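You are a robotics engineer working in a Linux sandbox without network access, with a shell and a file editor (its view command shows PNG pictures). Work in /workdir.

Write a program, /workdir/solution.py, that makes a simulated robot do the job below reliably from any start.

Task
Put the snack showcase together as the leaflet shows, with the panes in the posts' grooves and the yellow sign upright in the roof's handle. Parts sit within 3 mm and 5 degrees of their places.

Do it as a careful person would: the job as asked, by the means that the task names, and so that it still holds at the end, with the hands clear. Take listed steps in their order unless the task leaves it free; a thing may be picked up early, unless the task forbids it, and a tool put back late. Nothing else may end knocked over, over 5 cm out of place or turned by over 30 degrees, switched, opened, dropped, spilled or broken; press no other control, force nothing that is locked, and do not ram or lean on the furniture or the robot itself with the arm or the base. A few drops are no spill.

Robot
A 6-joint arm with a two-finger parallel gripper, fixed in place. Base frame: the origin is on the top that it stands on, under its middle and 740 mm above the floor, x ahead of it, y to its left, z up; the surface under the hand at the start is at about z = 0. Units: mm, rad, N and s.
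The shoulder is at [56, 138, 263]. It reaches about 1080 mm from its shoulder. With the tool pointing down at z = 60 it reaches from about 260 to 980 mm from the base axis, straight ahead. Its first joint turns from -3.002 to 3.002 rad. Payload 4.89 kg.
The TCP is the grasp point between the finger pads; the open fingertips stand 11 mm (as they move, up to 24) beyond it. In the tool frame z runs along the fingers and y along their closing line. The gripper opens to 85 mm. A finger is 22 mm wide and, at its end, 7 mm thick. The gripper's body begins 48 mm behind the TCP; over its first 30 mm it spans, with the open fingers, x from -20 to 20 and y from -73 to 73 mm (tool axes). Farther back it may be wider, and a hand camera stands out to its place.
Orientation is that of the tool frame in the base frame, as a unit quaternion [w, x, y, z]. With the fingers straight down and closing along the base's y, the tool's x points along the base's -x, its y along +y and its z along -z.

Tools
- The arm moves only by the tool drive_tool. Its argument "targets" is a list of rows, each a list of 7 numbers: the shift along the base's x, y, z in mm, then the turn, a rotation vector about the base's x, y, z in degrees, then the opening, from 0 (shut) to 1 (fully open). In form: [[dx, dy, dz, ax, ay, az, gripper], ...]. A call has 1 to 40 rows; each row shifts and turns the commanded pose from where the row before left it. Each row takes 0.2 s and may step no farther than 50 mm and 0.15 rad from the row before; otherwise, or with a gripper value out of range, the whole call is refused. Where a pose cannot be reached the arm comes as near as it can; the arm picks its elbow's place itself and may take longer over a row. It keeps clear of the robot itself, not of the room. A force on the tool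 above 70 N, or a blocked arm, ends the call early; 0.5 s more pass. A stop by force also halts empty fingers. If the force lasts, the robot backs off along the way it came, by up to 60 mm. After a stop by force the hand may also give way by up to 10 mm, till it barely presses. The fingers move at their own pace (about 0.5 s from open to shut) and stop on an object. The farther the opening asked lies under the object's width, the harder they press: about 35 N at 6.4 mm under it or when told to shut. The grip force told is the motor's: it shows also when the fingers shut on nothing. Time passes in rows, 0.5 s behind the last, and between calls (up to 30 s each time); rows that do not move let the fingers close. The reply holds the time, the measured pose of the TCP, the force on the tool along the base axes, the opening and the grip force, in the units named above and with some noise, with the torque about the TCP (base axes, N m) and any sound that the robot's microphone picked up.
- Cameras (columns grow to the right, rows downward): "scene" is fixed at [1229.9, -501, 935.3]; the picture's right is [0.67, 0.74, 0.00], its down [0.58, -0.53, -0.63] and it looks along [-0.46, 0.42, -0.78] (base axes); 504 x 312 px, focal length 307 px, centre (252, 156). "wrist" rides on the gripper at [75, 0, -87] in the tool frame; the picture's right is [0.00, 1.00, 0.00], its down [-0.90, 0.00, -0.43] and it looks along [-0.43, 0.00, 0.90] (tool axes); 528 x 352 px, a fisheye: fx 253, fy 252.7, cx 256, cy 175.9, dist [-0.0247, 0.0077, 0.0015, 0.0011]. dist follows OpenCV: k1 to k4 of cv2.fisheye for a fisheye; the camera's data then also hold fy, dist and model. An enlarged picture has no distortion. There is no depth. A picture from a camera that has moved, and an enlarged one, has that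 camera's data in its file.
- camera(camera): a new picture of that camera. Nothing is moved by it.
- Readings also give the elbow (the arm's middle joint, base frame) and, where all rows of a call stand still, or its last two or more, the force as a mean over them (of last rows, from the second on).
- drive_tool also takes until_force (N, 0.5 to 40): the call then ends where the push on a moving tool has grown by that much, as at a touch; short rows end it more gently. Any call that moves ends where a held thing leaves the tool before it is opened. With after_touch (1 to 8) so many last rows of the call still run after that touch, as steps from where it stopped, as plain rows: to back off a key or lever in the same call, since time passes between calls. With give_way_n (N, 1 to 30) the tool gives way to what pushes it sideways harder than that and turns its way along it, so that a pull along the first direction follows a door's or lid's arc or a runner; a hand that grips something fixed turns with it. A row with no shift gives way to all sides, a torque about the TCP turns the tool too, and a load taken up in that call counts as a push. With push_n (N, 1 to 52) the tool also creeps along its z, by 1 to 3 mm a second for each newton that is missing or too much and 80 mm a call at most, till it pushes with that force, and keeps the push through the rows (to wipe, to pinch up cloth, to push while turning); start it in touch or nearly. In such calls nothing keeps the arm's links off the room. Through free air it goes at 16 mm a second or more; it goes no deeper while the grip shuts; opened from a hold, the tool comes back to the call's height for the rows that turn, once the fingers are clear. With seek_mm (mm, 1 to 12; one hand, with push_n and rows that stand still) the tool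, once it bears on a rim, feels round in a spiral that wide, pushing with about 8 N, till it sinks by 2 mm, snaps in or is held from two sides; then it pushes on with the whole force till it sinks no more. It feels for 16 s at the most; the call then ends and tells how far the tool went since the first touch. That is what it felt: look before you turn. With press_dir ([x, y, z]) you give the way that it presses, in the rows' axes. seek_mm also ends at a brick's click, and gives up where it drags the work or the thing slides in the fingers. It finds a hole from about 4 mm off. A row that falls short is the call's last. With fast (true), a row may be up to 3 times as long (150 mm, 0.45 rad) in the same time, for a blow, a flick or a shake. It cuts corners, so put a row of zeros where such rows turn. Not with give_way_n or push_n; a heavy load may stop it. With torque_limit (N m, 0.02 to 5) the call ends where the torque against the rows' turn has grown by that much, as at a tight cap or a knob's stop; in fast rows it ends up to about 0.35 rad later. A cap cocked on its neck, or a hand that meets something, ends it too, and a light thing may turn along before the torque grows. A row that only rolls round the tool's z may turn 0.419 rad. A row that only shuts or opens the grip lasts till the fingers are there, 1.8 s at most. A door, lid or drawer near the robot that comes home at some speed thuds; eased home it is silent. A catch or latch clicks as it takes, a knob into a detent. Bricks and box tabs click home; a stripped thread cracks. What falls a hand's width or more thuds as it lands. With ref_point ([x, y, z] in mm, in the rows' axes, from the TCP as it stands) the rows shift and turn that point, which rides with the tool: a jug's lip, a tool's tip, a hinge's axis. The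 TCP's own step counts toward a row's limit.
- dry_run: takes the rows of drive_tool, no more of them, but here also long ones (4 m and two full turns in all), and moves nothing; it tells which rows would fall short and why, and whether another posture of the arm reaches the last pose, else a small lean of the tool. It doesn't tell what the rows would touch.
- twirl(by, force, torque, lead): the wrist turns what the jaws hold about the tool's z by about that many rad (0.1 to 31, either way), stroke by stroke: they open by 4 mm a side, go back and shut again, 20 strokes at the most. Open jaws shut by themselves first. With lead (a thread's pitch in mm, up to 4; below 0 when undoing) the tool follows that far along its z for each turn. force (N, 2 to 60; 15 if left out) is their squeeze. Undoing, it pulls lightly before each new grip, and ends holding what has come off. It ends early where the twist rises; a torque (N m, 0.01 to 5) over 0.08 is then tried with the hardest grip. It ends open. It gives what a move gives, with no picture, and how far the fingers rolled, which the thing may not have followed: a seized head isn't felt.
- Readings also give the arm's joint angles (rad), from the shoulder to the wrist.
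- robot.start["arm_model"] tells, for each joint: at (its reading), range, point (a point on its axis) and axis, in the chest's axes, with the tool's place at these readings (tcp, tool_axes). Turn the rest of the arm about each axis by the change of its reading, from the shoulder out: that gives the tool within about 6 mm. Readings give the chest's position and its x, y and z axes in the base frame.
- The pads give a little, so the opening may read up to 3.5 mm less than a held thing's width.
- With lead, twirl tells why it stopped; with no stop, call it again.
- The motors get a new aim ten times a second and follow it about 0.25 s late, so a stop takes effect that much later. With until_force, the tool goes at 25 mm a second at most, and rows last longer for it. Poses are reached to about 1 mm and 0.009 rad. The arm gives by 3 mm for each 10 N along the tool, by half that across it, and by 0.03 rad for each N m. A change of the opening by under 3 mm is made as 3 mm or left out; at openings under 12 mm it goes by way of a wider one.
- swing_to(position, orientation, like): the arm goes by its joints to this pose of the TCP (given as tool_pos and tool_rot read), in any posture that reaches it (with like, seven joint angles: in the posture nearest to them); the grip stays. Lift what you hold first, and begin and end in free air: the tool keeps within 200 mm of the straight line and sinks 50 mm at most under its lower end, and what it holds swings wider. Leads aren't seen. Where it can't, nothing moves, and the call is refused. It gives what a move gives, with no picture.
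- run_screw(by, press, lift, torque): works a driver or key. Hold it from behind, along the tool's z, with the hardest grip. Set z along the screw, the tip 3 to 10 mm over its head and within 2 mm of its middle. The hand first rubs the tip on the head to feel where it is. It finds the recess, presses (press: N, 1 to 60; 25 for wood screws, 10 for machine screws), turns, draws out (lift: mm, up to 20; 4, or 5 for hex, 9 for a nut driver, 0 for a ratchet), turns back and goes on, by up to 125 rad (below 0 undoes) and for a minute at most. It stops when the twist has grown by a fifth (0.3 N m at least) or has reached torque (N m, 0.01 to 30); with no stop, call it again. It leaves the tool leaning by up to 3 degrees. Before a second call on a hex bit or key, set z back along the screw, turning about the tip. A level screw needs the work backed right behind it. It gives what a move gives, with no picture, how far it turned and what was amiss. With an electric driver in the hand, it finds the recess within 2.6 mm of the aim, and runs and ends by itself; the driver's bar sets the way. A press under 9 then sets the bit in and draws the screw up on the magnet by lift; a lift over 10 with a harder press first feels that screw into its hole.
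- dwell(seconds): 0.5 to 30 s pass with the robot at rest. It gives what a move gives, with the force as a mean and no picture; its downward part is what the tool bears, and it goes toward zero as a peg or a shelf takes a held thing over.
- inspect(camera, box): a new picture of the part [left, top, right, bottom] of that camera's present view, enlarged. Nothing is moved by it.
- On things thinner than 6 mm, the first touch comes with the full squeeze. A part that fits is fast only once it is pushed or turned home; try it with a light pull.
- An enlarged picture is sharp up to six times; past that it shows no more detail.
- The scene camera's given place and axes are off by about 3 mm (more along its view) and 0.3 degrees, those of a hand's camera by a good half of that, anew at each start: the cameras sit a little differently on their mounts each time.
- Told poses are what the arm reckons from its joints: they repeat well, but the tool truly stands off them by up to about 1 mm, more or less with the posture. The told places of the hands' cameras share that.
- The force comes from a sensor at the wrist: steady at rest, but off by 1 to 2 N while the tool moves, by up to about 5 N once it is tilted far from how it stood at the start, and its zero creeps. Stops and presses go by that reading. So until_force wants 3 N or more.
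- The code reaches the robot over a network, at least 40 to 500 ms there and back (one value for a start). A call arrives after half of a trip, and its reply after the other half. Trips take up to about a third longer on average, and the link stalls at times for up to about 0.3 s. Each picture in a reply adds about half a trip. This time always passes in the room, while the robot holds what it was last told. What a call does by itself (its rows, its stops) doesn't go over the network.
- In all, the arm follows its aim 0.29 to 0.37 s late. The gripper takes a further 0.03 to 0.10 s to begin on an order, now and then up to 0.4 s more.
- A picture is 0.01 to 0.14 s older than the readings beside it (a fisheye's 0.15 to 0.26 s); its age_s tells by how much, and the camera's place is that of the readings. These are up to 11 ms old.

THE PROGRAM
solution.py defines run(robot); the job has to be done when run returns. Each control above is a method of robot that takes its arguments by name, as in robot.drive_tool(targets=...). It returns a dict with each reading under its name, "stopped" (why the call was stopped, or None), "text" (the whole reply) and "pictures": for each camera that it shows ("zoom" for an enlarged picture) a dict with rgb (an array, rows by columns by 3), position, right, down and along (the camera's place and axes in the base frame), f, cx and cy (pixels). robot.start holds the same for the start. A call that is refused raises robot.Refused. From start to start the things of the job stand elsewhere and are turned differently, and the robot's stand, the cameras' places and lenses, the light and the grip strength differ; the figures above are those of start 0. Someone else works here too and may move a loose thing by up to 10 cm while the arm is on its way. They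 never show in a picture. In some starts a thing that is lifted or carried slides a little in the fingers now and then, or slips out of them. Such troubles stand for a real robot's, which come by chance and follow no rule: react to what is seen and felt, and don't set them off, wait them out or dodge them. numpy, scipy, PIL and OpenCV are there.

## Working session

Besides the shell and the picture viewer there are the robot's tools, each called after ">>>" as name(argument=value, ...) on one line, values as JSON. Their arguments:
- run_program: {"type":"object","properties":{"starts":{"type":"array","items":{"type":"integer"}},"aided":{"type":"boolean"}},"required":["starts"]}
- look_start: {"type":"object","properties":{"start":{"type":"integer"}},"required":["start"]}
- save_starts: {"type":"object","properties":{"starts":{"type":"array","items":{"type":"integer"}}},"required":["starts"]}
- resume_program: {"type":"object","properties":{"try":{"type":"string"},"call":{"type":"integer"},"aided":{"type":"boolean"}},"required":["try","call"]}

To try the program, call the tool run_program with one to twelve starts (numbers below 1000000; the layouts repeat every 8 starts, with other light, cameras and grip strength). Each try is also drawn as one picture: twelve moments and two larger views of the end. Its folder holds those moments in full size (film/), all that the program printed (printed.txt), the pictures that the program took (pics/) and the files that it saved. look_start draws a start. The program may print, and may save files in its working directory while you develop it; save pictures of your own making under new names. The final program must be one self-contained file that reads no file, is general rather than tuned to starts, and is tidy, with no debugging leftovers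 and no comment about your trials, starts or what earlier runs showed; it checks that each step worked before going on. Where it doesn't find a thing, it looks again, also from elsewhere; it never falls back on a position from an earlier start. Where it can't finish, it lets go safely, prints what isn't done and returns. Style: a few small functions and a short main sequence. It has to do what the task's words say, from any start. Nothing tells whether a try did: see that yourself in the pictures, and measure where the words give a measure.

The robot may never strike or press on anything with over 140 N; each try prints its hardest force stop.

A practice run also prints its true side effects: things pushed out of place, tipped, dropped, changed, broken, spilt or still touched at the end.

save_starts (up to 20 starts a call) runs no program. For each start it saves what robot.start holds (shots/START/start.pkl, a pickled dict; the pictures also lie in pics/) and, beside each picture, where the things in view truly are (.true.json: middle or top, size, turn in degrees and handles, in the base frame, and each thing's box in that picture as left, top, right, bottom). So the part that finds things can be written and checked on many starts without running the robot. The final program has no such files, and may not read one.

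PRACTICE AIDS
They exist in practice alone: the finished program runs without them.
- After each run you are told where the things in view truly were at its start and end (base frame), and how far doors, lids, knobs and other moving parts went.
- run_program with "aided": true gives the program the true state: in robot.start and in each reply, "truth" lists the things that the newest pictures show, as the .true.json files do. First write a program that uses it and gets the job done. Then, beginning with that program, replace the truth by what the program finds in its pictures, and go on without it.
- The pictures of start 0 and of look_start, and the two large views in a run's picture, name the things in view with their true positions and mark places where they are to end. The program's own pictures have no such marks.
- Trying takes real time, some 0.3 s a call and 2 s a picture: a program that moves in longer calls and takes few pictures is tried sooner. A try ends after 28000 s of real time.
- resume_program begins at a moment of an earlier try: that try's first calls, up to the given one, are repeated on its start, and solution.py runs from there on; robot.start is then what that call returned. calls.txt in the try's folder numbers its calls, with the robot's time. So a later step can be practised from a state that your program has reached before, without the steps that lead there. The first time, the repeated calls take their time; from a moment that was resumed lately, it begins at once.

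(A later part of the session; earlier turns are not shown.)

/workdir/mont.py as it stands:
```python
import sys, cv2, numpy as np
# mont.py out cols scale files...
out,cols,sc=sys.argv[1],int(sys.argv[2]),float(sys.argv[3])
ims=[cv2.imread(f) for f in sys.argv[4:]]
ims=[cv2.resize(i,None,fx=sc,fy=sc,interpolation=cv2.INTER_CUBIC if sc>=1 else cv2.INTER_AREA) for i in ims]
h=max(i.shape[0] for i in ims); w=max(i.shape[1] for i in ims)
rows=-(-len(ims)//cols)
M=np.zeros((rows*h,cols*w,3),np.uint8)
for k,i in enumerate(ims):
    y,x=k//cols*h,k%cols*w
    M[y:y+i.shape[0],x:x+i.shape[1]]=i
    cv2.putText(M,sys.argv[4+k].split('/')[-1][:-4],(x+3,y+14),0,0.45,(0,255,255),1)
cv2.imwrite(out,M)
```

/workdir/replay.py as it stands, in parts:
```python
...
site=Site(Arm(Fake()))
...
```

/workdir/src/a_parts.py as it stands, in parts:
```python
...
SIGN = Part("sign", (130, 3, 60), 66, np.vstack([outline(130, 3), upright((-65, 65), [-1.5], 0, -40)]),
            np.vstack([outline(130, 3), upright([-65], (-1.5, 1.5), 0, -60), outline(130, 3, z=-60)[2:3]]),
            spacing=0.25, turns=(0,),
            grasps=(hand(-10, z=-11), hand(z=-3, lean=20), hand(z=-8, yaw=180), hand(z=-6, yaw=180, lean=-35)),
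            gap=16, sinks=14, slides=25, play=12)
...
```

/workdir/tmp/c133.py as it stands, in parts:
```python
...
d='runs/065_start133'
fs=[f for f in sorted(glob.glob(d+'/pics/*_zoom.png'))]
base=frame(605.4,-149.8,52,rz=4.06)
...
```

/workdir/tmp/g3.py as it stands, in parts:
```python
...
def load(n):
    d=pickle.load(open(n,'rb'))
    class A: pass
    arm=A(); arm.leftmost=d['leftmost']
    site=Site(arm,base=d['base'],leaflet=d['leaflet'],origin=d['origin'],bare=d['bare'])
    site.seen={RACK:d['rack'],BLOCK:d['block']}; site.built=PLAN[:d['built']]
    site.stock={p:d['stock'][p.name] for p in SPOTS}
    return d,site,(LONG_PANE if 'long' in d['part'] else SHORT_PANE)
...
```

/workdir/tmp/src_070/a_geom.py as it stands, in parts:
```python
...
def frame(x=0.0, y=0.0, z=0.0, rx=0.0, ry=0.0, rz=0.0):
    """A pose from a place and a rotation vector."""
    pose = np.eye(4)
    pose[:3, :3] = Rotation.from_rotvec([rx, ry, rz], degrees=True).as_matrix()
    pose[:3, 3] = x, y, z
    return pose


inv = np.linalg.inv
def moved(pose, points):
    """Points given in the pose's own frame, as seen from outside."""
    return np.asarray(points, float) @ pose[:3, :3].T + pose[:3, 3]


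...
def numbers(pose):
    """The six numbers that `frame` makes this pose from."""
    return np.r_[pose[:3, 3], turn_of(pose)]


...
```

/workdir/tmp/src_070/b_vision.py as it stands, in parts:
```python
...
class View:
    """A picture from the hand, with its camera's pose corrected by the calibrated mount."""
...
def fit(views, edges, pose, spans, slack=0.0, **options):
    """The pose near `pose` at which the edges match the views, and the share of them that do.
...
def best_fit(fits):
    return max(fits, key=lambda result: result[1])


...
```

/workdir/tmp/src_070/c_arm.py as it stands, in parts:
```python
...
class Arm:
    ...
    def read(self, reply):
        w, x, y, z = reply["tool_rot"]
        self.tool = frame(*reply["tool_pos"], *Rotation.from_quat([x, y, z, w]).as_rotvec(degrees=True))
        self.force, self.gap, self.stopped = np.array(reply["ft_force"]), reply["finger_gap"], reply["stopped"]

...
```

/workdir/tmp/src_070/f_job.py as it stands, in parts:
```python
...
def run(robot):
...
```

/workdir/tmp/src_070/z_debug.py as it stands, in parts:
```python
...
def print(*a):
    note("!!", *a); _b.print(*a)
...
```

>>> run_program(starts=[156,157,158,159,160,161,162,163,164,165,166,167])

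```text
start 156: the program ran to its end; ended at 1116 s after 566 calls; force stops 0; side effects: none; picture: runs/070_start156/film.png
truly, at the start (base frame, mm): showcase base middle [592.0, -176.0, 29.0], turned -9.0 degrees; water pan middle [298.0, -34.0, 14.0], turned -6.0 degrees; snack tray middle [816.0, -262.0, 10.0], turned -5.0 degrees; snack tray middle [915.0, -306.0, 10.0], turned 1.0 degrees; snack tray middle [1040.0, -283.0, 10.0], turned 22.0 degrees; corner post middle [576.0, 28.0, 84.0], turned -3.0 degrees; corner post middle [636.0, 25.0, 84.0], turned -3.0 degrees; corner post middle [696.0, 21.0, 84.0], turned -3.0 degrees; corner post middle [756.0, 18.0, 84.0], turned -3.0 degrees; short pane middle [917.0, -45.0, 70.0], turned -19.0 degrees; short pane middle [927.0, -14.0, 70.0], turned -19.0 degrees; long pane middle [938.0, 18.0, 70.0], turned -19.0 degrees; long pane middle [948.0, 49.0, 70.0], turned -19.0 degrees; showcase roof middle [254.0, -238.0, 20.0], turned 6.0 degrees; snack sign middle [906.0, -78.0, 36.0], turned -19.0 degrees; leaflet middle [364.0, 189.0, 133.0], turned -5.0 degrees
truly, at the end (base frame, mm): showcase base middle [592.0, -176.0, 29.0], turned -9.0 degrees; snack tray middle [515.0, -164.0, 62.0], turned -9.0 degrees; corner post middle [476.0, -77.0, 102.0], turned -9.0 degrees; corner post middle [451.0, -235.0, 102.0], turned -9.0 degrees; corner post middle [708.0, -275.0, 102.0], turned -9.0 degrees; short pane middle [464.0, -157.0, 116.0], turned 81.0 degrees; long pane middle [581.0, -255.0, 116.0], turned -9.0 degrees; showcase roof middle [593.0, -176.0, 192.0], turned -8.0 degrees; snack sign middle [593.0, -176.0, 228.0], turned -9.0 degrees; post block middle [666.0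, 24.0, 12.0], turned -4.0 degrees
post: it does not go home
post: it does not go home
short pane: it does not go home
the showcase is together

start 157: the program ran to its end; ended at 950 s after 540 calls; force stops 0; side effects: none; picture: runs/070_start157/film.png
truly, at the start (base frame, mm): showcase base middle [605.0, -151.0, 29.0], turned 4.0 degrees; water pan middle [283.0, -17.0, 14.0], turned 0.0 degrees; snack tray middle [822.0, -222.0, 10.0], turned -9.0 degrees; snack tray middle [926.0, -222.0, 10.0], turned 1.0 degrees; snack tray middle [1054.0, -192.0, 10.0], turned -1.0 degrees; corner post middle [450.0, 43.0, 84.0], turned -12.0 degrees; corner post middle [508.0, 30.0, 84.0], turned -12.0 degrees; corner post middle [567.0, 18.0, 84.0], turned -12.0 degrees; corner post middle [626.0, 6.0, 84.0], turned -12.0 degrees; short pane middle [937.0, -17.0, 70.0], turned 14.0 degrees; short pane middle [929.0, 15.0, 70.0], turned 14.0 degrees; long pane middle [921.0, 47.0, 70.0], turned 14.0 degrees; long pane middle [914.0, 79.0, 70.0], turned 14.0 degrees; showcase roof middle [243.0, -205.0, 20.0], turned 4.0 degrees; snack sign middle [945.0, -51.0, 36.0], turned 14.0 degrees
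truly, at the end (base frame, mm): showcase base middle [605.0, -151.0, 29.0], turned 4.0 degrees; snack tray middle [684.0, -145.0, 62.0], turned 4.0 degrees; corner post middle [729.0, -62.0, 102.0], turned 4.0 degrees; corner post middle [482.0, -240.0, 102.0], turned 4.0 degrees; corner post middle [741.0, -221.0, 102.0], turned 4.0 degrees; short pane middle [735.0, -141.0, 116.0], turned 94.0 degrees; long pane middle [612.0, -230.0, 116.0], turned 4.0 degrees; showcase roof middle [606.0, -151.0, 192.0], turned 4.0 degrees; snack sign middle [606.0, -151.0, 228.0], turned 4.0 degrees; post block middle [538.0, 24.0, 12.0], turned -12.0 degrees
water pan: it slipped out of the fingers
the showcase is together

start 158: the program ran to its end; ended at 990 s after 498 calls; force stops 0; side effects: none; picture: runs/070_start158/film.png
truly, at the start (base frame, mm): showcase base middle [604.0, -165.0, 29.0], turned 4.0 degrees; water pan middle [295.0, -13.0, 14.0], turned 19.0 degrees; snack tray middle [819.0, -289.0, 10.0], turned 6.0 degrees; snack tray middle [927.0, -295.0, 10.0], turned -6.0 degrees; snack tray middle [1055.0, -252.0, 10.0], turned -13.0 degrees; corner post middle [446.0, -16.0, 84.0], turned 6.0 degrees; corner post middle [506.0, -9.0, 84.0], turned 6.0 degrees; corner post middle [565.0, -2.0, 84.0], turned 6.0 degrees; corner post middle [625.0, 5.0, 84.0], turned 6.0 degrees; short pane middle [860.0, -38.0, 70.0], turned -25.0 degrees; short pane middle [874.0, -8.0, 70.0], turned -25.0 degrees; long pane middle [888.0, 22.0, 70.0], turned -25.0 degrees; long pane middle [901.0, 52.0, 70.0], turned -25.0 degrees; showcase roof middle [283.0, -220.0, 20.0], turned 0.0 degrees; snack sign middle [846.0, -70.0, 36.0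], turned -25.0 degrees; leaflet middle [319.0, 197.0, 133.0], turned 0.0 degrees
truly, at the end (base frame, mm): showcase base middle [604.0, -165.0, 29.0], turned 4.0 degrees; snack tray middle [527.0, -170.0, 62.0], turned 4.0 degrees; corner post middle [469.0, -95.0, 102.0], turned 4.0 degrees; corner post middle [480.0, -254.0, 102.0], turned 4.0 degrees; corner post middle [740.0, -235.0, 102.0], turned 4.0 degrees; short pane middle [474.0, -174.0, 116.0], turned 94.0 degrees; long pane middle [611.0, -244.0, 116.0], turned 4.0 degrees; showcase roof middle [605.0, -165.0, 192.0], turned 4.0 degrees; snack sign middle [604.0, -165.0, 228.0], turned 4.0 degrees; post block middle [535.0, -4.0, 12.0], turned 6.0 degrees
the showcase is together

start 159: the program ran to its end; ended at 1319 s after 672 calls; force stops 0; side effects: none; picture: runs/070_start159/film.png
truly, at the start (base frame, mm): showcase base middle [596.0, -165.0, 29.0], turned -9.0 degrees; water pan middle [247.0, -17.0, 14.0], turned -21.0 degrees; snack tray middle [822.0, -174.0, 10.0], turned -2.0 degrees; snack tray middle [920.0, -222.0, 10.0], turned 6.0 degrees; snack tray middle [1079.0, -201.0, 10.0], turned 12.0 degrees; corner post middle [522.0, 20.0, 84.0], turned 8.0 degrees; corner post middle [582.0, 28.0, 84.0], turned 8.0 degrees; corner post middle [641.0, 36.0, 84.0], turned 8.0 degrees; corner post middle [701.0, 45.0, 84.0], turned 8.0 degrees; short pane middle [913.0, 29.0, 70.0], turned 35.0 degrees; short pane middle [894.0, 56.0, 70.0], turned 35.0 degrees; long pane middle [875.0, 83.0, 70.0], turned 35.0 degrees; long pane middle [856.0, 110.0, 70.0], turned 35.0 degrees; showcase roof middle [266.0, -212.0, 20.0], turned 1.0 degrees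; snack sign middle [933.0, 0.0, 36.0], turned 35.0 degrees
truly, at the end (base frame, mm): showcase base middle [596.0, -165.0, 29.0], turned -9.0 degrees; snack tray middle [674.0, -178.0, 62.0], turned -9.0 degrees; corner post middle [737.0, -107.0, 102.0], turned -9.0 degrees; corner post middle [711.0, -265.0, 102.0], turned -9.0 degrees; short pane middle [724.0, -186.0, 116.0], turned 81.0 degrees; showcase roof middle [596.0, -165.0, 192.0], turned -9.0 degrees; snack sign middle [597.0, -165.0, 228.0], turned -9.0 degrees; post block middle [611.0, 32.0, 12.0], turned 8.0 degrees
tray: it does not go home
tray: it does not go home
the showcase is together

start 160: the program ran to its end; ended at 1070 s after 581 calls; force stops 0; side effects: none; picture: runs/070_start160/film.png
truly, at the start (base frame, mm): showcase base middle [602.0, -120.0, 29.0], turned -2.0 degrees; water pan middle [397.0, 60.0, 14.0], turned 1.0 degrees; snack tray middle [831.0, -203.0, 10.0], turned 0.0 degrees; snack tray middle [925.0, -163.0, 10.0], turned 3.0 degrees; snack tray middle [1075.0, -171.0, 10.0], turned -12.0 degrees; corner post middle [606.0, 34.0, 84.0], turned -1.0 degrees; corner post middle [666.0, 32.0, 84.0], turned -1.0 degrees; corner post middle [726.0, 31.0, 84.0], turned -1.0 degrees; corner post middle [786.0, 29.0, 84.0], turned -1.0 degrees; short pane middle [939.0, 37.0, 70.0], turned -26.0 degrees; short pane middle [953.0, 66.0, 70.0], turned -26.0 degrees; long pane middle [968.0, 96.0, 70.0], turned -26.0 degrees; long pane middle [982.0, 126.0, 70.0], turned -26.0 degrees; showcase roof middle [271.0, -141.0, 20.0], turned -6.0 degrees; snack sign middle [923.0, 6.0, 36.0], turned -26.0 degrees; post block middle [696.0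, 32.0, 12.0], turned -1.0 degrees
truly, at the end (base frame, mm): showcase base middle [602.0, -120.0, 29.0], turned -2.0 degrees; snack tray middle [602.0, -119.0, 62.0], turned -2.0 degrees; snack tray middle [681.0, -122.0, 62.0], turned -2.0 degrees; corner post middle [735.0, -45.0, 102.0], turned -2.0 degrees; corner post middle [469.0, -194.0, 102.0], turned -2.0 degrees; corner post middle [729.0, -204.0, 102.0], turned -2.0 degrees; short pane middle [732.0, -124.0, 116.0], turned 88.0 degrees; long pane middle [606.0, -40.0, 116.0], turned -2.0 degrees; long pane middle [600.0, -200.0, 116.0], turned -2.0 degrees; showcase roof middle [602.0, -120.0, 192.0], turned -2.0 degrees; snack sign middle [602.0, -119.0, 228.0], turned -2.0 degrees; post block middle [696.0, 32.0, 12.0], turned -2.0 degrees
tray: it slipped out of the fingers
the showcase is together

start 161: the program ran to its end; ended at 1343 s after 732 calls; force stops 0; side effects: none; picture: runs/070_start161/film.png
truly, at the start (base frame, mm): showcase base middle [599.0, -116.0, 29.0], turned 2.0 degrees; water pan middle [268.0, -2.0, 14.0], turned 15.0 degrees; snack tray middle [811.0, -232.0, 10.0], turned 6.0 degrees; snack tray middle [917.0, -243.0, 10.0], turned -5.0 degrees; snack tray middle [1079.0, -191.0, 10.0], turned 19.0 degrees; corner post middle [475.0, 49.0, 84.0], turned 1.0 degrees; corner post middle [535.0, 50.0, 84.0], turned 1.0 degrees; corner post middle [595.0, 51.0, 84.0], turned 1.0 degrees; corner post middle [655.0, 53.0, 84.0], turned 1.0 degrees; short pane middle [890.0, -72.0, 70.0], turned -3.0 degrees; short pane middle [892.0, -39.0, 70.0], turned -3.0 degrees; long pane middle [894.0, -6.0, 70.0], turned -3.0 degrees; long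 pane middle [896.0, 27.0, 70.0], turned -3.0 degrees; showcase roof middle [261.0, -189.0, 20.0], turned 2.0 degrees; snack sign middle [888.0, -107.0, 36.0], turned -3.0 degrees; post block middle [565.0, 51.0, 12.0], turned 1.0 degrees
truly, at the end (base frame, mm): showcase base middle [599.0, -116.0, 29.0], turned 2.0 degrees; snack tray middle [679.0, -114.0, 62.0], turned 2.0 degrees; corner post middle [727.0, -32.0, 102.0], turned 2.0 degrees; corner post middle [472.0, -199.0, 102.0], turned 2.0 degrees; corner post middle [732.0, -192.0, 102.0], turned 1.0 degrees; short pane middle [729.0, -111.0, 116.0], turned 92.0 degrees; long pane middle [603.0, -195.0, 116.0], turned 2.0 degrees; showcase roof middle [599.0, -116.0, 192.0], turned 2.0 degrees; snack sign middle [600.0, -116.0, 228.0], turned 2.0 degrees
tray: it slipped out of the fingers
tray: it does not go home
long pane: it slipped out of the fingers
roof: it slipped out of the fingers
the showcase is together

start 162: the program ran to its end; ended at 1066 s after 500 calls; force stops 0; side effects: none; picture: runs/070_start162/film.png
truly, at the start (base frame, mm): showcase base middle [600.0, -129.0, 29.0], turned 9.0 degrees; water pan middle [262.0, -13.0, 14.0], turned 1.0 degrees; snack tray middle [827.0, -242.0, 10.0], turned 0.0 degrees; snack tray middle [931.0, -235.0, 10.0], turned 1.0 degrees; snack tray middle [1066.0, -224.0, 10.0], turned -11.0 degrees; corner post middle [541.0, 53.0, 84.0], turned -4.0 degrees; corner post middle [601.0, 49.0, 84.0], turned -4.0 degrees; corner post middle [661.0, 45.0, 84.0], turned -4.0 degrees; corner post middle [721.0, 42.0, 84.0], turned -4.0 degrees; short pane middle [958.0, -55.0, 70.0], turned -9.0 degrees; short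 pane middle [963.0, -22.0, 70.0], turned -9.0 degrees; long pane middle [968.0, 11.0, 70.0], turned -9.0 degrees; long pane middle [973.0, 43.0, 70.0], turned -9.0 degrees; showcase roof middle [271.0, -184.0, 20.0], turned 2.0 degrees; snack sign middle [953.0, -89.0, 36.0], turned -9.0 degrees; post block middle [631.0, 47.0, 12.0], turned -4.0 degrees
truly, at the end (base frame, mm): showcase base middle [600.0, -129.0, 29.0], turned 9.0 degrees; snack tray middle [600.0, -129.0, 62.0], turned 9.0 degrees; snack tray middle [523.0, -142.0, 62.0], turned 9.0 degrees; snack tray middle [677.0, -116.0, 62.0], turned 9.0 degrees; corner post middle [459.0, -71.0, 102.0], turned 9.0 degrees; corner post middle [715.0, -30.0, 102.0], turned 9.0 degrees; corner post middle [484.0, -229.0, 102.0], turned 9.0 degrees; corner post middle [741.0, -188.0, 102.0], turned 9.0 degrees; short pane middle [471.0, -149.0, 116.0], turned 99.0 degrees; short pane middle [728.0, -108.0, 116.0], turned 99.0 degrees; long pane middle [588.0, -50.0, 116.0], turned 9.0 degrees; long pane middle [613.0, -208.0, 116.0], turned 9.0 degrees; showcase roof middle [599.0, -130.0, 192.0], turned 9.0 degrees; snack sign middle [599.0, -129.0, 228.0], turned 9.0 degrees; post block middle [631.0, 47.0, 12.0], turned -4.0 degrees
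the showcase is together

start 163: the program ran to its end; ended at 973 s after 491 calls; force stops 0; side effects: none; picture: runs/070_start163/film.png
truly, at the start (base frame, mm): showcase base middle [613.0, -68.0, 29.0], turned 0.0 degrees; water pan middle [319.0, 50.0, 14.0], turned 6.0 degrees; snack tray middle [816.0, -170.0, 10.0], turned 1.0 degrees; snack tray middle [916.0, -185.0, 10.0], turned -4.0 degrees; snack tray middle [1031.0, -202.0, 10.0], turned -8.0 degrees; corner post middle [578.0, 91.0, 84.0], turned 1.0 degrees; corner post middle [638.0, 92.0, 84.0], turned 1.0 degrees; corner post middle [698.0, 94.0, 84.0], turned 1.0 degrees; corner post middle [758.0, 95.0, 84.0], turned 1.0 degrees; short pane middle [943.0, 21.0, 70.0], turned -31.0 degrees; short pane middle [959.0, 49.0, 70.0], turned -31.0 degrees; long pane middle [976.0, 77.0, 70.0], turned -31.0 degrees; long pane middle [993.0, 106.0, 70.0], turned -31.0 degrees; showcase roof middle [253.0, -162.0, 20.0], turned 0.0 degrees; snack sign middle [925.0, -9.0, 36.0], turned -31.0 degrees; leaflet middle [242.0, 261.0, 133.0], turned 9.0 degrees
truly, at the end (base frame, mm): showcase base middle [613.0, -68.0, 29.0], turned 0.0 degrees; snack tray middle [612.0, -68.0, 62.0], turned -1.0 degrees; snack tray middle [690.0, -68.0, 62.0], turned 180.0 degrees; corner post middle [743.0, 11.0, 102.0], turned 0.0 degrees; corner post middle [482.0, -148.0, 102.0], turned 0.0 degrees; corner post middle [742.0, -149.0, 102.0], turned 0.0 degrees; short pane middle [742.0, -68.0, 116.0], turned 90.0 degrees; long pane middle [611.0, -149.0, 116.0], turned 0.0 degrees; showcase roof middle [611.0, -68.0, 192.0], turned 0.0 degrees; snack sign middle [612.0, -68.0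, 228.0], turned -1.0 degrees
the showcase is together

start 164: the program ran to its end; ended at 951 s after 490 calls; force stops 0; side effects: none; picture: runs/070_start164/film.png
truly, at the start (base frame, mm): showcase base middle [592.0, -176.0, 29.0], turned -9.0 degrees; water pan middle [298.0, -34.0, 14.0], turned -6.0 degrees; snack tray middle [816.0, -262.0, 10.0], turned -5.0 degrees; snack tray middle [915.0, -306.0, 10.0], turned 1.0 degrees; snack tray middle [1040.0, -283.0, 10.0], turned 22.0 degrees; corner post middle [576.0, 28.0, 84.0], turned -3.0 degrees; corner post middle [636.0, 25.0, 84.0], turned -3.0 degrees; corner post middle [696.0, 21.0, 84.0], turned -3.0 degrees; corner post middle [756.0, 18.0, 84.0], turned -3.0 degrees; short pane middle [917.0, -45.0, 70.0], turned -19.0 degrees; short pane middle [927.0, -14.0, 70.0], turned -19.0 degrees; long pane middle [938.0, 18.0, 70.0], turned -19.0 degrees; long pane middle [948.0, 49.0, 70.0], turned -19.0 degrees; showcase roof middle [254.0, -238.0, 20.0], turned 6.0 degrees; snack sign middle [906.0, -78.0, 36.0], turned -19.0 degrees
truly, at the end (base frame, mm): showcase base middle [592.0, -176.0, 29.0], turned -9.0 degrees; snack tray middle [671.0, -188.0, 62.0], turned -8.0 degrees; corner post middle [733.0, -117.0, 102.0], turned -9.0 degrees; corner post middle [452.0, -236.0, 102.0], turned -8.0 degrees; corner post middle [709.0, -275.0, 102.0], turned -9.0 degrees; short pane middle [721.0, -195.0, 116.0], turned 81.0 degrees; long pane middle [581.0, -255.0, 116.0], turned -9.0 degrees; showcase roof middle [592.0, -176.0, 192.0], turned -9.0 degrees; snack sign middle [593.0, -176.0, 228.0], turned -9.0 degrees; post block middle [666.0, 24.0,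 12.0], turned -3.0 degrees
the showcase is together

start 165: the program ran to its end; ended at 1196 s after 614 calls; force stops 0; side effects: none; picture: runs/070_start165/film.png
truly, at the start (base frame, mm): showcase base middle [605.0, -151.0, 29.0], turned 4.0 degrees; water pan middle [283.0, -17.0, 14.0], turned 0.0 degrees; snack tray middle [822.0, -222.0, 10.0], turned -9.0 degrees; snack tray middle [926.0, -222.0, 10.0], turned 1.0 degrees; snack tray middle [1054.0, -192.0, 10.0], turned -1.0 degrees; corner post middle [450.0, 43.0, 84.0], turned -12.0 degrees; corner post middle [508.0, 30.0, 84.0], turned -12.0 degrees; corner post middle [567.0, 18.0, 84.0], turned -12.0 degrees; corner post middle [626.0, 6.0, 84.0], turned -12.0 degrees; short pane middle [937.0, -17.0, 70.0], turned 14.0 degrees; short pane middle [929.0, 15.0, 70.0], turned 14.0 degrees; long pane middle [921.0, 47.0, 70.0], turned 14.0 degrees; long pane middle [914.0, 79.0, 70.0], turned 14.0 degrees; showcase roof middle [243.0, -205.0, 20.0], turned 4.0 degrees; snack sign middle [945.0, -51.0, 36.0], turned 14.0 degrees; leaflet middle [326.0, 229.0, 133.0], turned 8.0 degrees
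truly, at the end (base frame, mm): showcase base middle [605.0, -151.0, 29.0], turned 4.0 degrees; snack tray middle [685.0, -145.0, 62.0], turned 4.0 degrees; corner post middle [729.0, -62.0, 102.0], turned 4.0 degrees; corner post middle [482.0, -240.0, 102.0], turned 4.0 degrees; corner post middle [741.0, -221.0, 102.0], turned 4.0 degrees; short pane middle [735.0, -142.0, 116.0], turned 94.0 degrees; long pane middle [612.0, -230.0, 116.0], turned 4.0 degrees; showcase roof middle [606.0, -151.0, 192.0], turned 4.0 degrees; snack sign middle [607.0, -153.0, 228.0], turned 4.0 degrees; post block middle [538.0, 25.0, 12.0], turned -12.0 degrees
tray: it is no longer where it was
tray: it slipped out of the fingers
the showcase is together

start 166: the program ran to its end; ended at 931 s after 508 calls; force stops 0; side effects: none; picture: runs/070_start166/film.png
truly, at the start (base frame, mm): showcase base middle [604.0, -165.0, 29.0], turned 4.0 degrees; water pan middle [295.0, -12.0, 14.0], turned 19.0 degrees; snack tray middle [819.0, -289.0, 10.0], turned 6.0 degrees; snack tray middle [927.0, -295.0, 10.0], turned -6.0 degrees; snack tray middle [1055.0, -252.0, 10.0], turned -13.0 degrees; corner post middle [446.0, -16.0, 84.0], turned 7.0 degrees; corner post middle [506.0, -9.0, 84.0], turned 7.0 degrees; corner post middle [565.0, -2.0, 84.0], turned 7.0 degrees; corner post middle [625.0, 5.0, 84.0], turned 7.0 degrees; short pane middle [860.0, -37.0, 70.0], turned -25.0 degrees; short pane middle [874.0, -7.0, 70.0], turned -25.0 degrees; long pane middle [888.0, 23.0, 70.0], turned -25.0 degrees; long pane middle [901.0, 53.0, 70.0], turned -25.0 degrees; showcase roof middle [283.0, -220.0, 20.0], turned 0.0 degrees; snack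 sign middle [846.0, -69.0, 36.0], turned -25.0 degrees; leaflet middle [319.0, 198.0, 133.0], turned 0.0 degrees
truly, at the end (base frame, mm): showcase base middle [604.0, -165.0, 29.0], turned 4.0 degrees; snack tray middle [605.0, -165.0, 62.0], turned 4.0 degrees; snack tray middle [526.0, -172.0, 62.0], turned 5.0 degrees; snack tray middle [683.0, -160.0, 62.0], turned 5.0 degrees; corner post middle [728.0, -76.0, 102.0], turned 4.0 degrees; corner post middle [480.0, -254.0, 102.0], turned 4.0 degrees; corner post middle [740.0, -235.0, 102.0], turned 4.0 degrees; short pane middle [734.0, -156.0, 116.0], turned 94.0 degrees; long pane middle [599.0, -85.0, 116.0], turned 4.0 degrees; long pane middle [610.0, -245.0, 116.0], turned 4.0 degrees; showcase roof middle [604.0, -166.0, 192.0], turned 4.0 degrees; snack sign middle [604.0, -166.0, 228.0], turned 4.0 degrees; post block middle [536.0, -6.0, 12.0], turned 7.0 degrees
the showcase is together

start 167: the program ran to its end; ended at 890 s after 502 calls; force stops 0; side effects: none; picture: runs/070_start167/film.png
truly, at the start (base frame, mm): showcase base middle [596.0, -165.0, 29.0], turned -9.0 degrees; water pan middle [247.0, -17.0, 14.0], turned -21.0 degrees; snack tray middle [822.0, -174.0, 10.0], turned -2.0 degrees; snack tray middle [920.0, -222.0, 10.0], turned 6.0 degrees; snack tray middle [1079.0, -201.0, 10.0], turned 12.0 degrees; corner post middle [522.0, 20.0, 84.0], turned 8.0 degrees; corner post middle [582.0, 28.0, 84.0], turned 8.0 degrees; corner post middle [641.0, 36.0, 84.0], turned 8.0 degrees; corner post middle [701.0, 45.0, 84.0], turned 8.0 degrees; short pane middle [913.0, 29.0, 70.0], turned 35.0 degrees; short pane middle [894.0, 56.0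, 70.0], turned 35.0 degrees; long pane middle [875.0, 83.0, 70.0], turned 35.0 degrees; long pane middle [856.0, 110.0, 70.0], turned 35.0 degrees; showcase roof middle [266.0, -212.0, 20.0], turned 1.0 degrees; snack sign middle [933.0, 0.0, 36.0], turned 35.0 degrees; post block middle [611.0, 32.0, 12.0], turned 8.0 degrees
truly, at the end (base frame, mm): showcase base middle [596.0, -165.0, 29.0], turned -9.0 degrees; snack tray middle [596.0, -164.0, 62.0], turned -9.0 degrees; snack tray middle [519.0, -151.0, 62.0], turned -10.0 degrees; snack tray middle [674.0, -176.0, 62.0], turned -9.0 degrees; corner post middle [480.0, -65.0, 102.0], turned -9.0 degrees; corner post middle [454.0, -223.0, 102.0], turned -9.0 degrees; corner post middle [711.0, -264.0, 102.0], turned -9.0 degrees; short pane middle [468.0, -143.0, 116.0], turned 81.0 degrees; long pane middle [584.0, -244.0, 116.0], turned -9.0 degrees; showcase roof middle [595.0, -165.0, 192.0], turned -9.0 degrees; snack sign middle [595.0, -167.0, 228.0], turned -9.0 degrees; post block middle [611.0, 33.0, 12.0], turned 8.0 degrees
the showcase is together
```

```bash
cd /workdir && ls runs/070_start156 runs/070_start156/film | head -40; cat replay.py
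```

```text
runs/070_start156:
calls.txt
film
film.png
pics
printed.txt
solution.py

runs/070_start156/film:
00_0s.png
01_32s.png
02_80s.png
03_119s.png
04_177s.png
05_249s.png
06_392s.png
07_556s.png
08_722s.png
09_849s.png
10_993s.png
11_1116s.png
"""replay.py RUN : rebuilds log.txt (mount, base, holders, first tray) of a final-build try from its pictures"""
import sys, os, glob, shutil, tempfile
sys.path.insert(0,'/workdir'); import devtools as dv
d='/workdir/runs/'+sys.argv[1]
for f in 'a_geom a_parts b_vision c_arm d_find e_hunt f_job z_debug'.split(): exec(open(f'/workdir/src/{f}.py').read())
pics=[f for f in sorted(glob.glob(d+'/pics/*.png')) if not f.split('/')[-1].startswith('000')]
class Fake:
    class Refused(Exception): pass
    def __init__(s):
        p=dv.load(d+'/pics/000_wrist.png'); s.T=View(p,np.eye(4),85).tool; s.gap=85.3
        s.start=dict(s.rep(),pictures={'wrist':p})
    def rep(s):
        x,y,z,w=Rotation.from_matrix(s.T[:3,:3]).as_quat()
        return dict(t=0,tool_pos=s.T[:3,3],tool_rot=[w,x,y,z],ft_force=[0,0,0],finger_gap=s.gap,stopped=None,text='')
    def drive_tool(s,targets,**k):
        for r in targets:
            s.T=s.T.copy(); s.T[:3,:3]=frame(0,0,0,*r[3:6])[:3,:3]@s.T[:3,:3]; s.T[:3,3]+=r[:3]
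        return s.rep()
    def pic(s):
        p=dv.load(pics.pop(0)); s.T=View(p,np.eye(4),85).tool; return dict(s.rep(),pictures={'wrist':p,'zoom':p})
    def camera(s,**k): return s.pic()
    def inspect(s,**k): return s.pic()
shutil.rmtree("/workdir/tmp/rp",ignore_errors=True); os.mkdir("/workdir/tmp/rp"); os.chdir("/workdir/tmp/rp")
site=Site(Arm(Fake()))
try: get_bearings(site)
except Exception as e: _b.print("EXC",e)
note("grasp tray", np.array([float(v) for v in sys.argv[2:4]]+[20,0,0,0]))
shutil.copy('log.txt',d+'/log.txt'); _b.print(open('log.txt').read())
```

View /workdir/runs/070_start161/film.png

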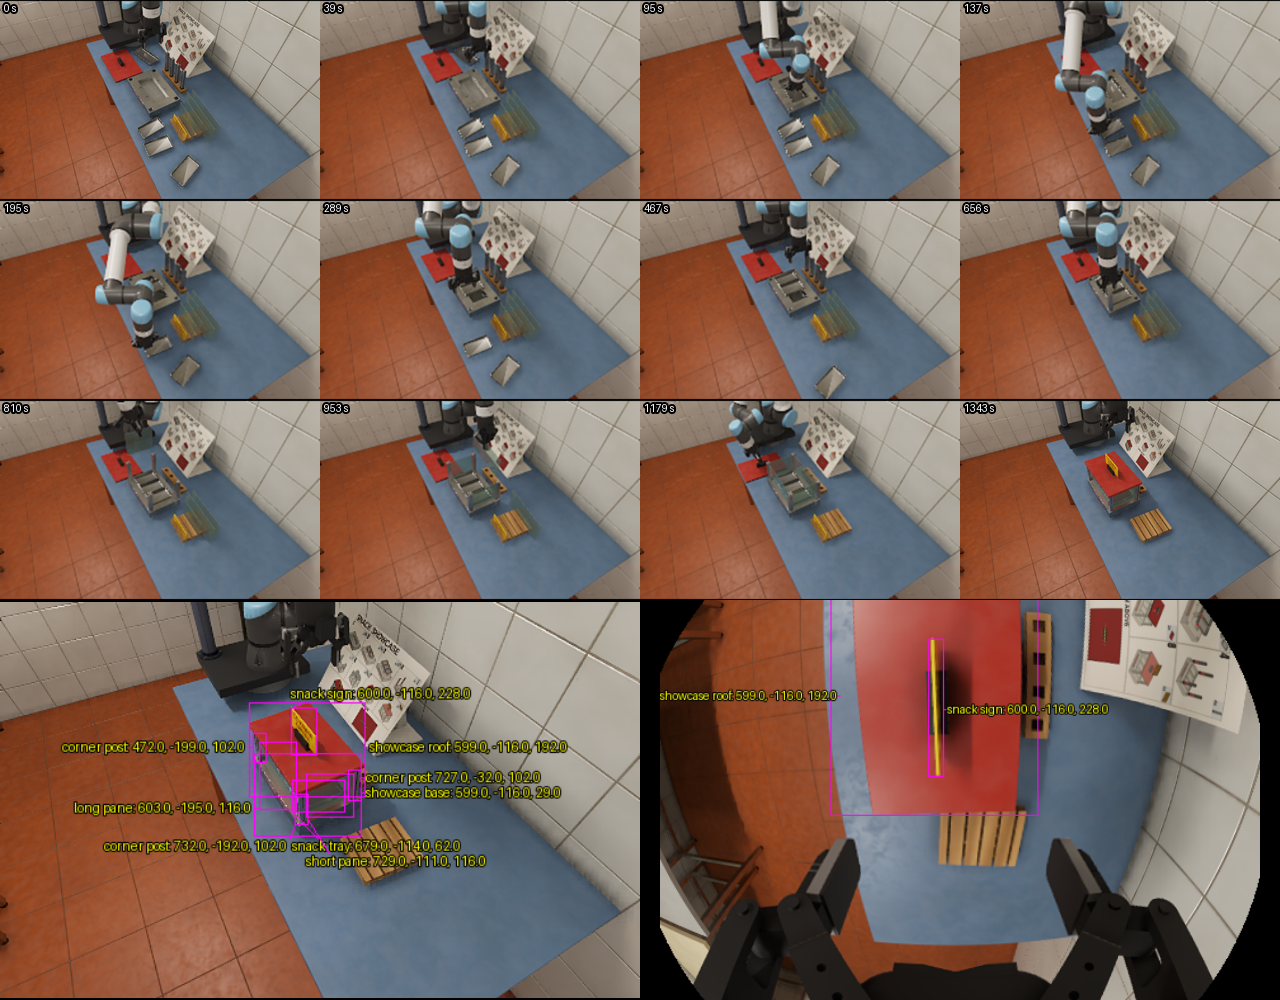

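```bash
cd /workdir && for d in runs/055_* runs/032_*; do echo -n "$d  "; grep "see sign" $d/log.txt | tail -1; done; for d in runs/055_* ; do echo -n "$d  "; grep "lower sign" $d/log.txt | tail -1; done; ls runs/070_start165/pics | tail -8; cat shots/0/pics/*.true.json 2>/dev/null | head -c 1500
```

```text
runs/055_start100  [522:1027] see sign [ 0.5  -0.12  1.45  0.65 -0.05 -0.08] 0.95
runs/055_start101  [571:981] see sign [ 0.54 -1.16  0.64  0.93 -0.07  0.25] 0.92
runs/055_start102  [488:850] see sign [-0.13 -0.21  0.71  0.45  0.02  0.12] 0.9
runs/055_start103  [499:1130] see sign [ 0.52  0.03  0.61 -0.26  0.02 -0.1 ] 0.88
runs/055_start104  [490:974] see sign [-0.26  0.36 -0.01 -0.05  0.06  0.3 ] 0.91
runs/055_start105  [502:856] see sign [-0.06  0.68  1.34  0.21  0.02 -0.15] 0.89
runs/055_start106  [539:1029] see sign [ 0.4   0.18  0.41  0.55  0.03 -0.14] 0.88
runs/055_start107  [511:1067] see sign [ 0.07 -0.22  0.76  0.97  0.03  0.05] 0.9
runs/055_start96  [485:834] see sign [ 0.41 -1.11  0.61  1.25  0.06 -0.14] 0.88
runs/055_start97  [477:812] see sign [ 0.19 -0.19  0.75  0.37 -0.1  -0.07] 0.9
runs/055_start98  [498:897] see sign [-0.34 -0.11  0.34  0.62 -0.01  0.11] 0.95
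runs/055_start99  [492:823] see sign [ 0.61 -0.8   0.59  1.23  0.04  0.09] 0.9
runs/032_start84  [510:878] see sign [-0.11 -0.42 -0.    0.4  -0.   -0.  ] 0.99
runs/032_start85  [473:891] see sign [-0.13 -0.3  -0.    0.28  0.    0.  ] 1.0
runs/032_start86  runs/032_start87  [489:897] see sign [-0.23 -0.8  -0.01  0.77  0.   -0.  ] 1.0
runs/032_start88  [516:886] see sign [-0.45 -0.35 -0.    0.34  0.    0.  ] 0.99
runs/032_start89  [506:905] see sign [-0.11  0.65 -0.   -0.62 -0.    0.  ] 1.0
runs/032_start90  [571:965] see sign [-0.28 -0.16 -0.    0.15 -0.   -0.  ] 1.0
runs/032_start91  [467:920] see sign [-0.81 -0.19 -0.    0.19  0.   -0.  ] 1.0
runs/032_start92  [474:868] see sign [-0.45 -0.81 -0.01  0.77 -0.   -0.  ] 1.0
runs/032_start93  [476:806] see sign [ 0.27 -0.74 -0.    0.71  0.    0.  ] 1.0
runs/032_start94  [486:862] see sign [-0.6  -0.02 -0.    0.02  0.    0.  ] 1.0
runs/032_start95  [491:905] see sign [-0.31 -0.55 -0.    0.53  0.    0.  ] 1.0
runs/055_start100  [513:1015] lower sign True [ 0.44 -0.21  3.38  0.01  0.1  -0.13] [-0.5  1.1  1.7]
runs/055_start101  [562:971] lower sign True [ 0.56 -0.56  1.38 -0.09 -0.07  0.18] [ 0.2  0.7 -0.1]
runs/055_start102  [479:840] lower sign True [ 0.53 -0.62  3.98  0.15  0.26  0.11] [ 0.9 -0.9 -0.3]
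runs/055_start103  [490:1115] lower sign True [ 0.81 -0.05  3.24 -0.04  0.09 -0.13] [-0.5 -0.6  2. ]
runs/055_start104  [481:961] lower sign True [-0.06 -0.18  0.02  0.14  0.24  0.32] [-0.8 -0.3  1.2]
runs/055_start105  [493:845] lower sign True [ 0.21  0.19  1.59  0.14  0.1  -0.33] [ 0.4 -0.1  1.4]
runs/055_start106  [530:1017] lower sign True [ 0.45 -0.36  1.79  0.24 -0.09 -0.28] [-1.4  1.   0. ]
runs/055_start107  [502:1054] lower sign True [ 0.47  0.32  0.2  -0.54  0.16  0.05] [ 0.7 -0.5  0.3]
runs/055_start96  [476:823] lower sign True [ 0.3  -0.19  3.2  -0.11  0.18 -0.15] [-0.1 -0.3 -0.2]
runs/055_start97  [468:802] lower sign True [-0.02  0.12  1.14  0.06  0.01 -0.02] [0.1 0.  1.3]
runs/055_start98  [489:886] lower sign True [ 0.63 -0.31  0.    0.14  0.07  0.12] [-0.3  0.4  0.6]
runs/055_start99  [483:813] lower sign True [ 0.27  0.05  5.34 -0.06 -0.28  0.24] [-1.4 -0.3  0.2]
643_zoom.json
643_zoom.png
654_zoom.json
654_zoom.png
668_zoom.json
668_zoom.png
671_zoom.json
671_zoom.png
{"time_s": 0.0, "things": [{"name": "showcase base", "centre": [602.0, -119.0, 29.0], "size": [294.0, 194.0, 57.0], "yaw": -2.0, "tilt": 0, "foot_top_z": [0.0, 57.0], "box": [171, 121, 260, 201]}, {"name": "water pan", "centre": [397.0, 60.0, 14.0], "size": [190.0, 90.0, 28.0], "yaw": 1.0, "tilt": 0, "foot_top_z": [0.0, 28.0], "box": [197, 94, 240, 128]}, {"name": "snack tray", "centre": [831.0, -202.0, 10.0], "size": [72.0, 130.0, 20.0], "yaw": 0.0, "tilt": 0, "foot_top_z": [0.0, 20.0], "box": [217, 195, 258, 233]}, {"name": "snack tray", "centre": [925.0, -163.0, 10.0], "size": [72.0, 130.0, 20.0], "yaw": 3.0, "tilt": 0, "foot_top_z": [0.0, 20.0], "box": [245, 205, 286, 246]}, {"name": "snack tray", "centre": [1075.0, -170.0, 10.0], "size": [72.0, 130.0, 20.0], "yaw": -12.0, "tilt": 0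, "foot_top_z": [0.0, 20.0], "box": [275, 240, 322, 282]}, {"name": "corner post", "centre": [606.0, 34.0, 84.0], "size": [20.0, 20.0, 160.0], "yaw": -1.0, "tilt": 0, "foot_top_z": [4.0, 164.0], "box": [241, 110, 249, 141]}, {"name": "corner post", "centre": [666.0, 33.0, 84.0], "size": [20.0, 20.0, 160.0], "yaw": -1.0, "tilt": 0, "foot_top_z": [4.0, 164.0], "box": [252, 119, 260, 150]}, {"name": "corner post", "centre": [726.0, 31.0, 84.0], "size": [20.0, 20.0, 160.0], "yaw": -1.0, "tilt": 0, "foot_top_z": [4.0, 164.0], "box": [263, 128, 272, 159]}, {"name": "corner post", "centre": [786.0, 30.0, 84.0], "size": [20.0, 20.0, 160.0], "yaw": -1.0, "tilt": 0, "foot_top_z": [4.0, 164.0], "box": [27
```

```bash
cd /workdir && cat > tmp/signcheck.py <<'E'
import sys
sys.argv=[sys.argv[0],sys.argv[1],'800','-200']
src=open('/workdir/replay.py').read().replace("shutil.copy('log.txt',d+'/log.txt'); _b.print(open('log.txt').read())","")
exec(src)
allp=sorted(glob.glob(d+'/pics/*_zoom.png'),key=lambda f:int(f.split('/')[-1].split('_')[0]))
views=[View(dv.load(f),site.arm.mount,85.3) for f in allp[-2:]]
part=SIGN; guess=site.base@frame(z=206); top=frame(z=60)
foot,s=best_fit(fit(views, moved(top, part.edges), guess @ inv(top) @ frame(along), (8, 0.5, 0, 7, 0, 0),(0, 0.5, 1, 1, 0.3, 0.3)) for along in range(-15, 16, 15))
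_b.print(sys.argv[1],'base',numbers(site.base)[[0,1,5]],'sign top',numbers(inv(guess)@foot@top),'mid',numbers(inv(guess@frame(z=-30))@foot@frame(z=30))[:3],round(s,2))
E
for s in 156 157 158 159 160 161 162 163 164 165 166 167; do python3 tmp/signcheck.py 070_start$s 2>&1 | tail -1; done
```

```text
070_start156 base [ 593.05 -176.41   -8.81] sign top [ 0.05  0.12  0.26  0.28  0.   -0.17] mid [0.04 0.27 0.26] 0.94
070_start157 base [ 605.89 -150.63    4.06] sign top [ 0.08  0.17  0.85  0.19 -0.04 -0.2 ] mid [0.1  0.26 0.85] 0.95
070_start158 base [ 604.19 -164.78    4.12] sign top [-0.85  0.33  0.23  0.02  0.02 -0.09] mid [-0.86  0.34  0.23] 0.95
070_start159 base [ 596.3  -164.91   -9.18] sign top [ 1.   -0.09  0.34  0.71  0.02  0.12] mid [0.99 0.28 0.34] 0.87
070_start160 base [ 603.02 -119.68   -2.34] sign top [-0.98  0.25  0.3  -0.41  0.01 -0.09] mid [-0.99  0.03  0.3 ] 0.9
070_start161 base [ 599.19 -115.84    1.77] sign top [-0.22 -1.01  1.    1.25  0.05 -0.1 ] mid [-0.25 -0.36  1.  ] 0.88
070_start162 base [ 599.22 -129.21    9.07] sign top [-0.61 -0.01 -0.29  0.01  0.06 -0.11] mid [-0.64 -0.01 -0.29] 0.95
070_start163 base [611.76 -67.93  -0.31] sign top [-0.49 -0.25  0.27  0.2   0.03 -0.3 ] mid [-0.51 -0.14  0.27] 0.95
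070_start164 base [ 592.39 -175.68   -8.61] sign top [ 0.16  0.12  0.24  0.25  0.03 -0.28] mid [0.14 0.26 0.24] 0.83
070_start165 base [ 605.88 -150.7     4.2 ] sign top [ 0.99 -4.59  0.68  4.95 -0.02  0.1 ] mid [ 0.99 -2.    0.8 ] 0.88
070_start166 base [ 603.53 -165.67    4.25] sign top [-0.54 -0.7   0.43  0.95  0.08  0.09] mid [-0.58 -0.2   0.43] 0.88
070_start167 base [ 595.82 -164.02   -9.25] sign top [-0.4  -4.61  0.17  4.76  0.09 -0.07] mid [-0.44 -2.12  0.27] 0.83
```

```bash
cd /workdir && tail -22 runs/070_start165/calls.txt | cut -c1-260; echo; tail -22 runs/070_start167/calls.txt | cut -c1-260; ls runs/070_start167/pics | tail -8
```

```text
593 1161.1 s drive_tool
594 1166.0 s drive_tool
595 1167.5 s drive_tool
596 1167.7 s inspect
597 1170.2 s drive_tool
598 1171.8 s drive_tool
599 1173.4 s drive_tool
600 1175.0 s drive_tool
601 1176.5 s drive_tool
602 1178.1 s drive_tool
603 1180.3 s drive_tool
604 1181.7 s drive_tool
605 1183.6 s drive_tool
606 1185.2 s drive_tool
607 1186.7 s drive_tool
608 1188.1 s drive_tool
609 1188.3 s inspect
610 1190.1 s drive_tool
611 1191.5 s drive_tool
612 1191.7 s inspect
613 1194.0 s drive_tool
614 1195.5 s drive_tool

481 856.9 s drive_tool
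482 859.6 s drive_tool
483 860.9 s drive_tool
484 862.2 s drive_tool
485 867.2 s drive_tool
486 868.5 s drive_tool
487 868.5 s inspect
488 870.9 s drive_tool
489 872.3 s drive_tool
490 873.7 s drive_tool
491 876.0 s drive_tool
492 877.3 s drive_tool
493 879.0 s drive_tool
494 880.5 s drive_tool
495 881.8 s drive_tool
496 883.1 s drive_tool
497 883.2 s inspect
498 884.8 s drive_tool
499 886.1 s drive_tool
500 886.1 s inspect
501 888.5 s drive_tool
502 889.8 s drive_tool
530_zoom.json
530_zoom.png
540_zoom.json
540_zoom.png
550_zoom.json
550_zoom.png
553_zoom.json
553_zoom.png
```

```bash
cd /workdir && python3 - <<'E'
import glob,subprocess
fs=[]
for s in (165,167,166):
    a=sorted(glob.glob(f'runs/070_start{s}/pics/*_zoom.png'),key=lambda f:int(f.split('/')[-1].split('_')[0]))
    fs+=a[-3:]
print(fs)
subprocess.run(['python3','mont.py','tmp/m.png','3','0.8',*fs])
E
```

```text
['runs/070_start165/pics/654_zoom.png', 'runs/070_start165/pics/668_zoom.png', 'runs/070_start165/pics/671_zoom.png', 'runs/070_start167/pics/540_zoom.png', 'runs/070_start167/pics/550_zoom.png', 'runs/070_start167/pics/553_zoom.png', 'runs/070_start166/pics/548_zoom.png', 'runs/070_start166/pics/557_zoom.png', 'runs/070_start166/pics/560_zoom.png']
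```

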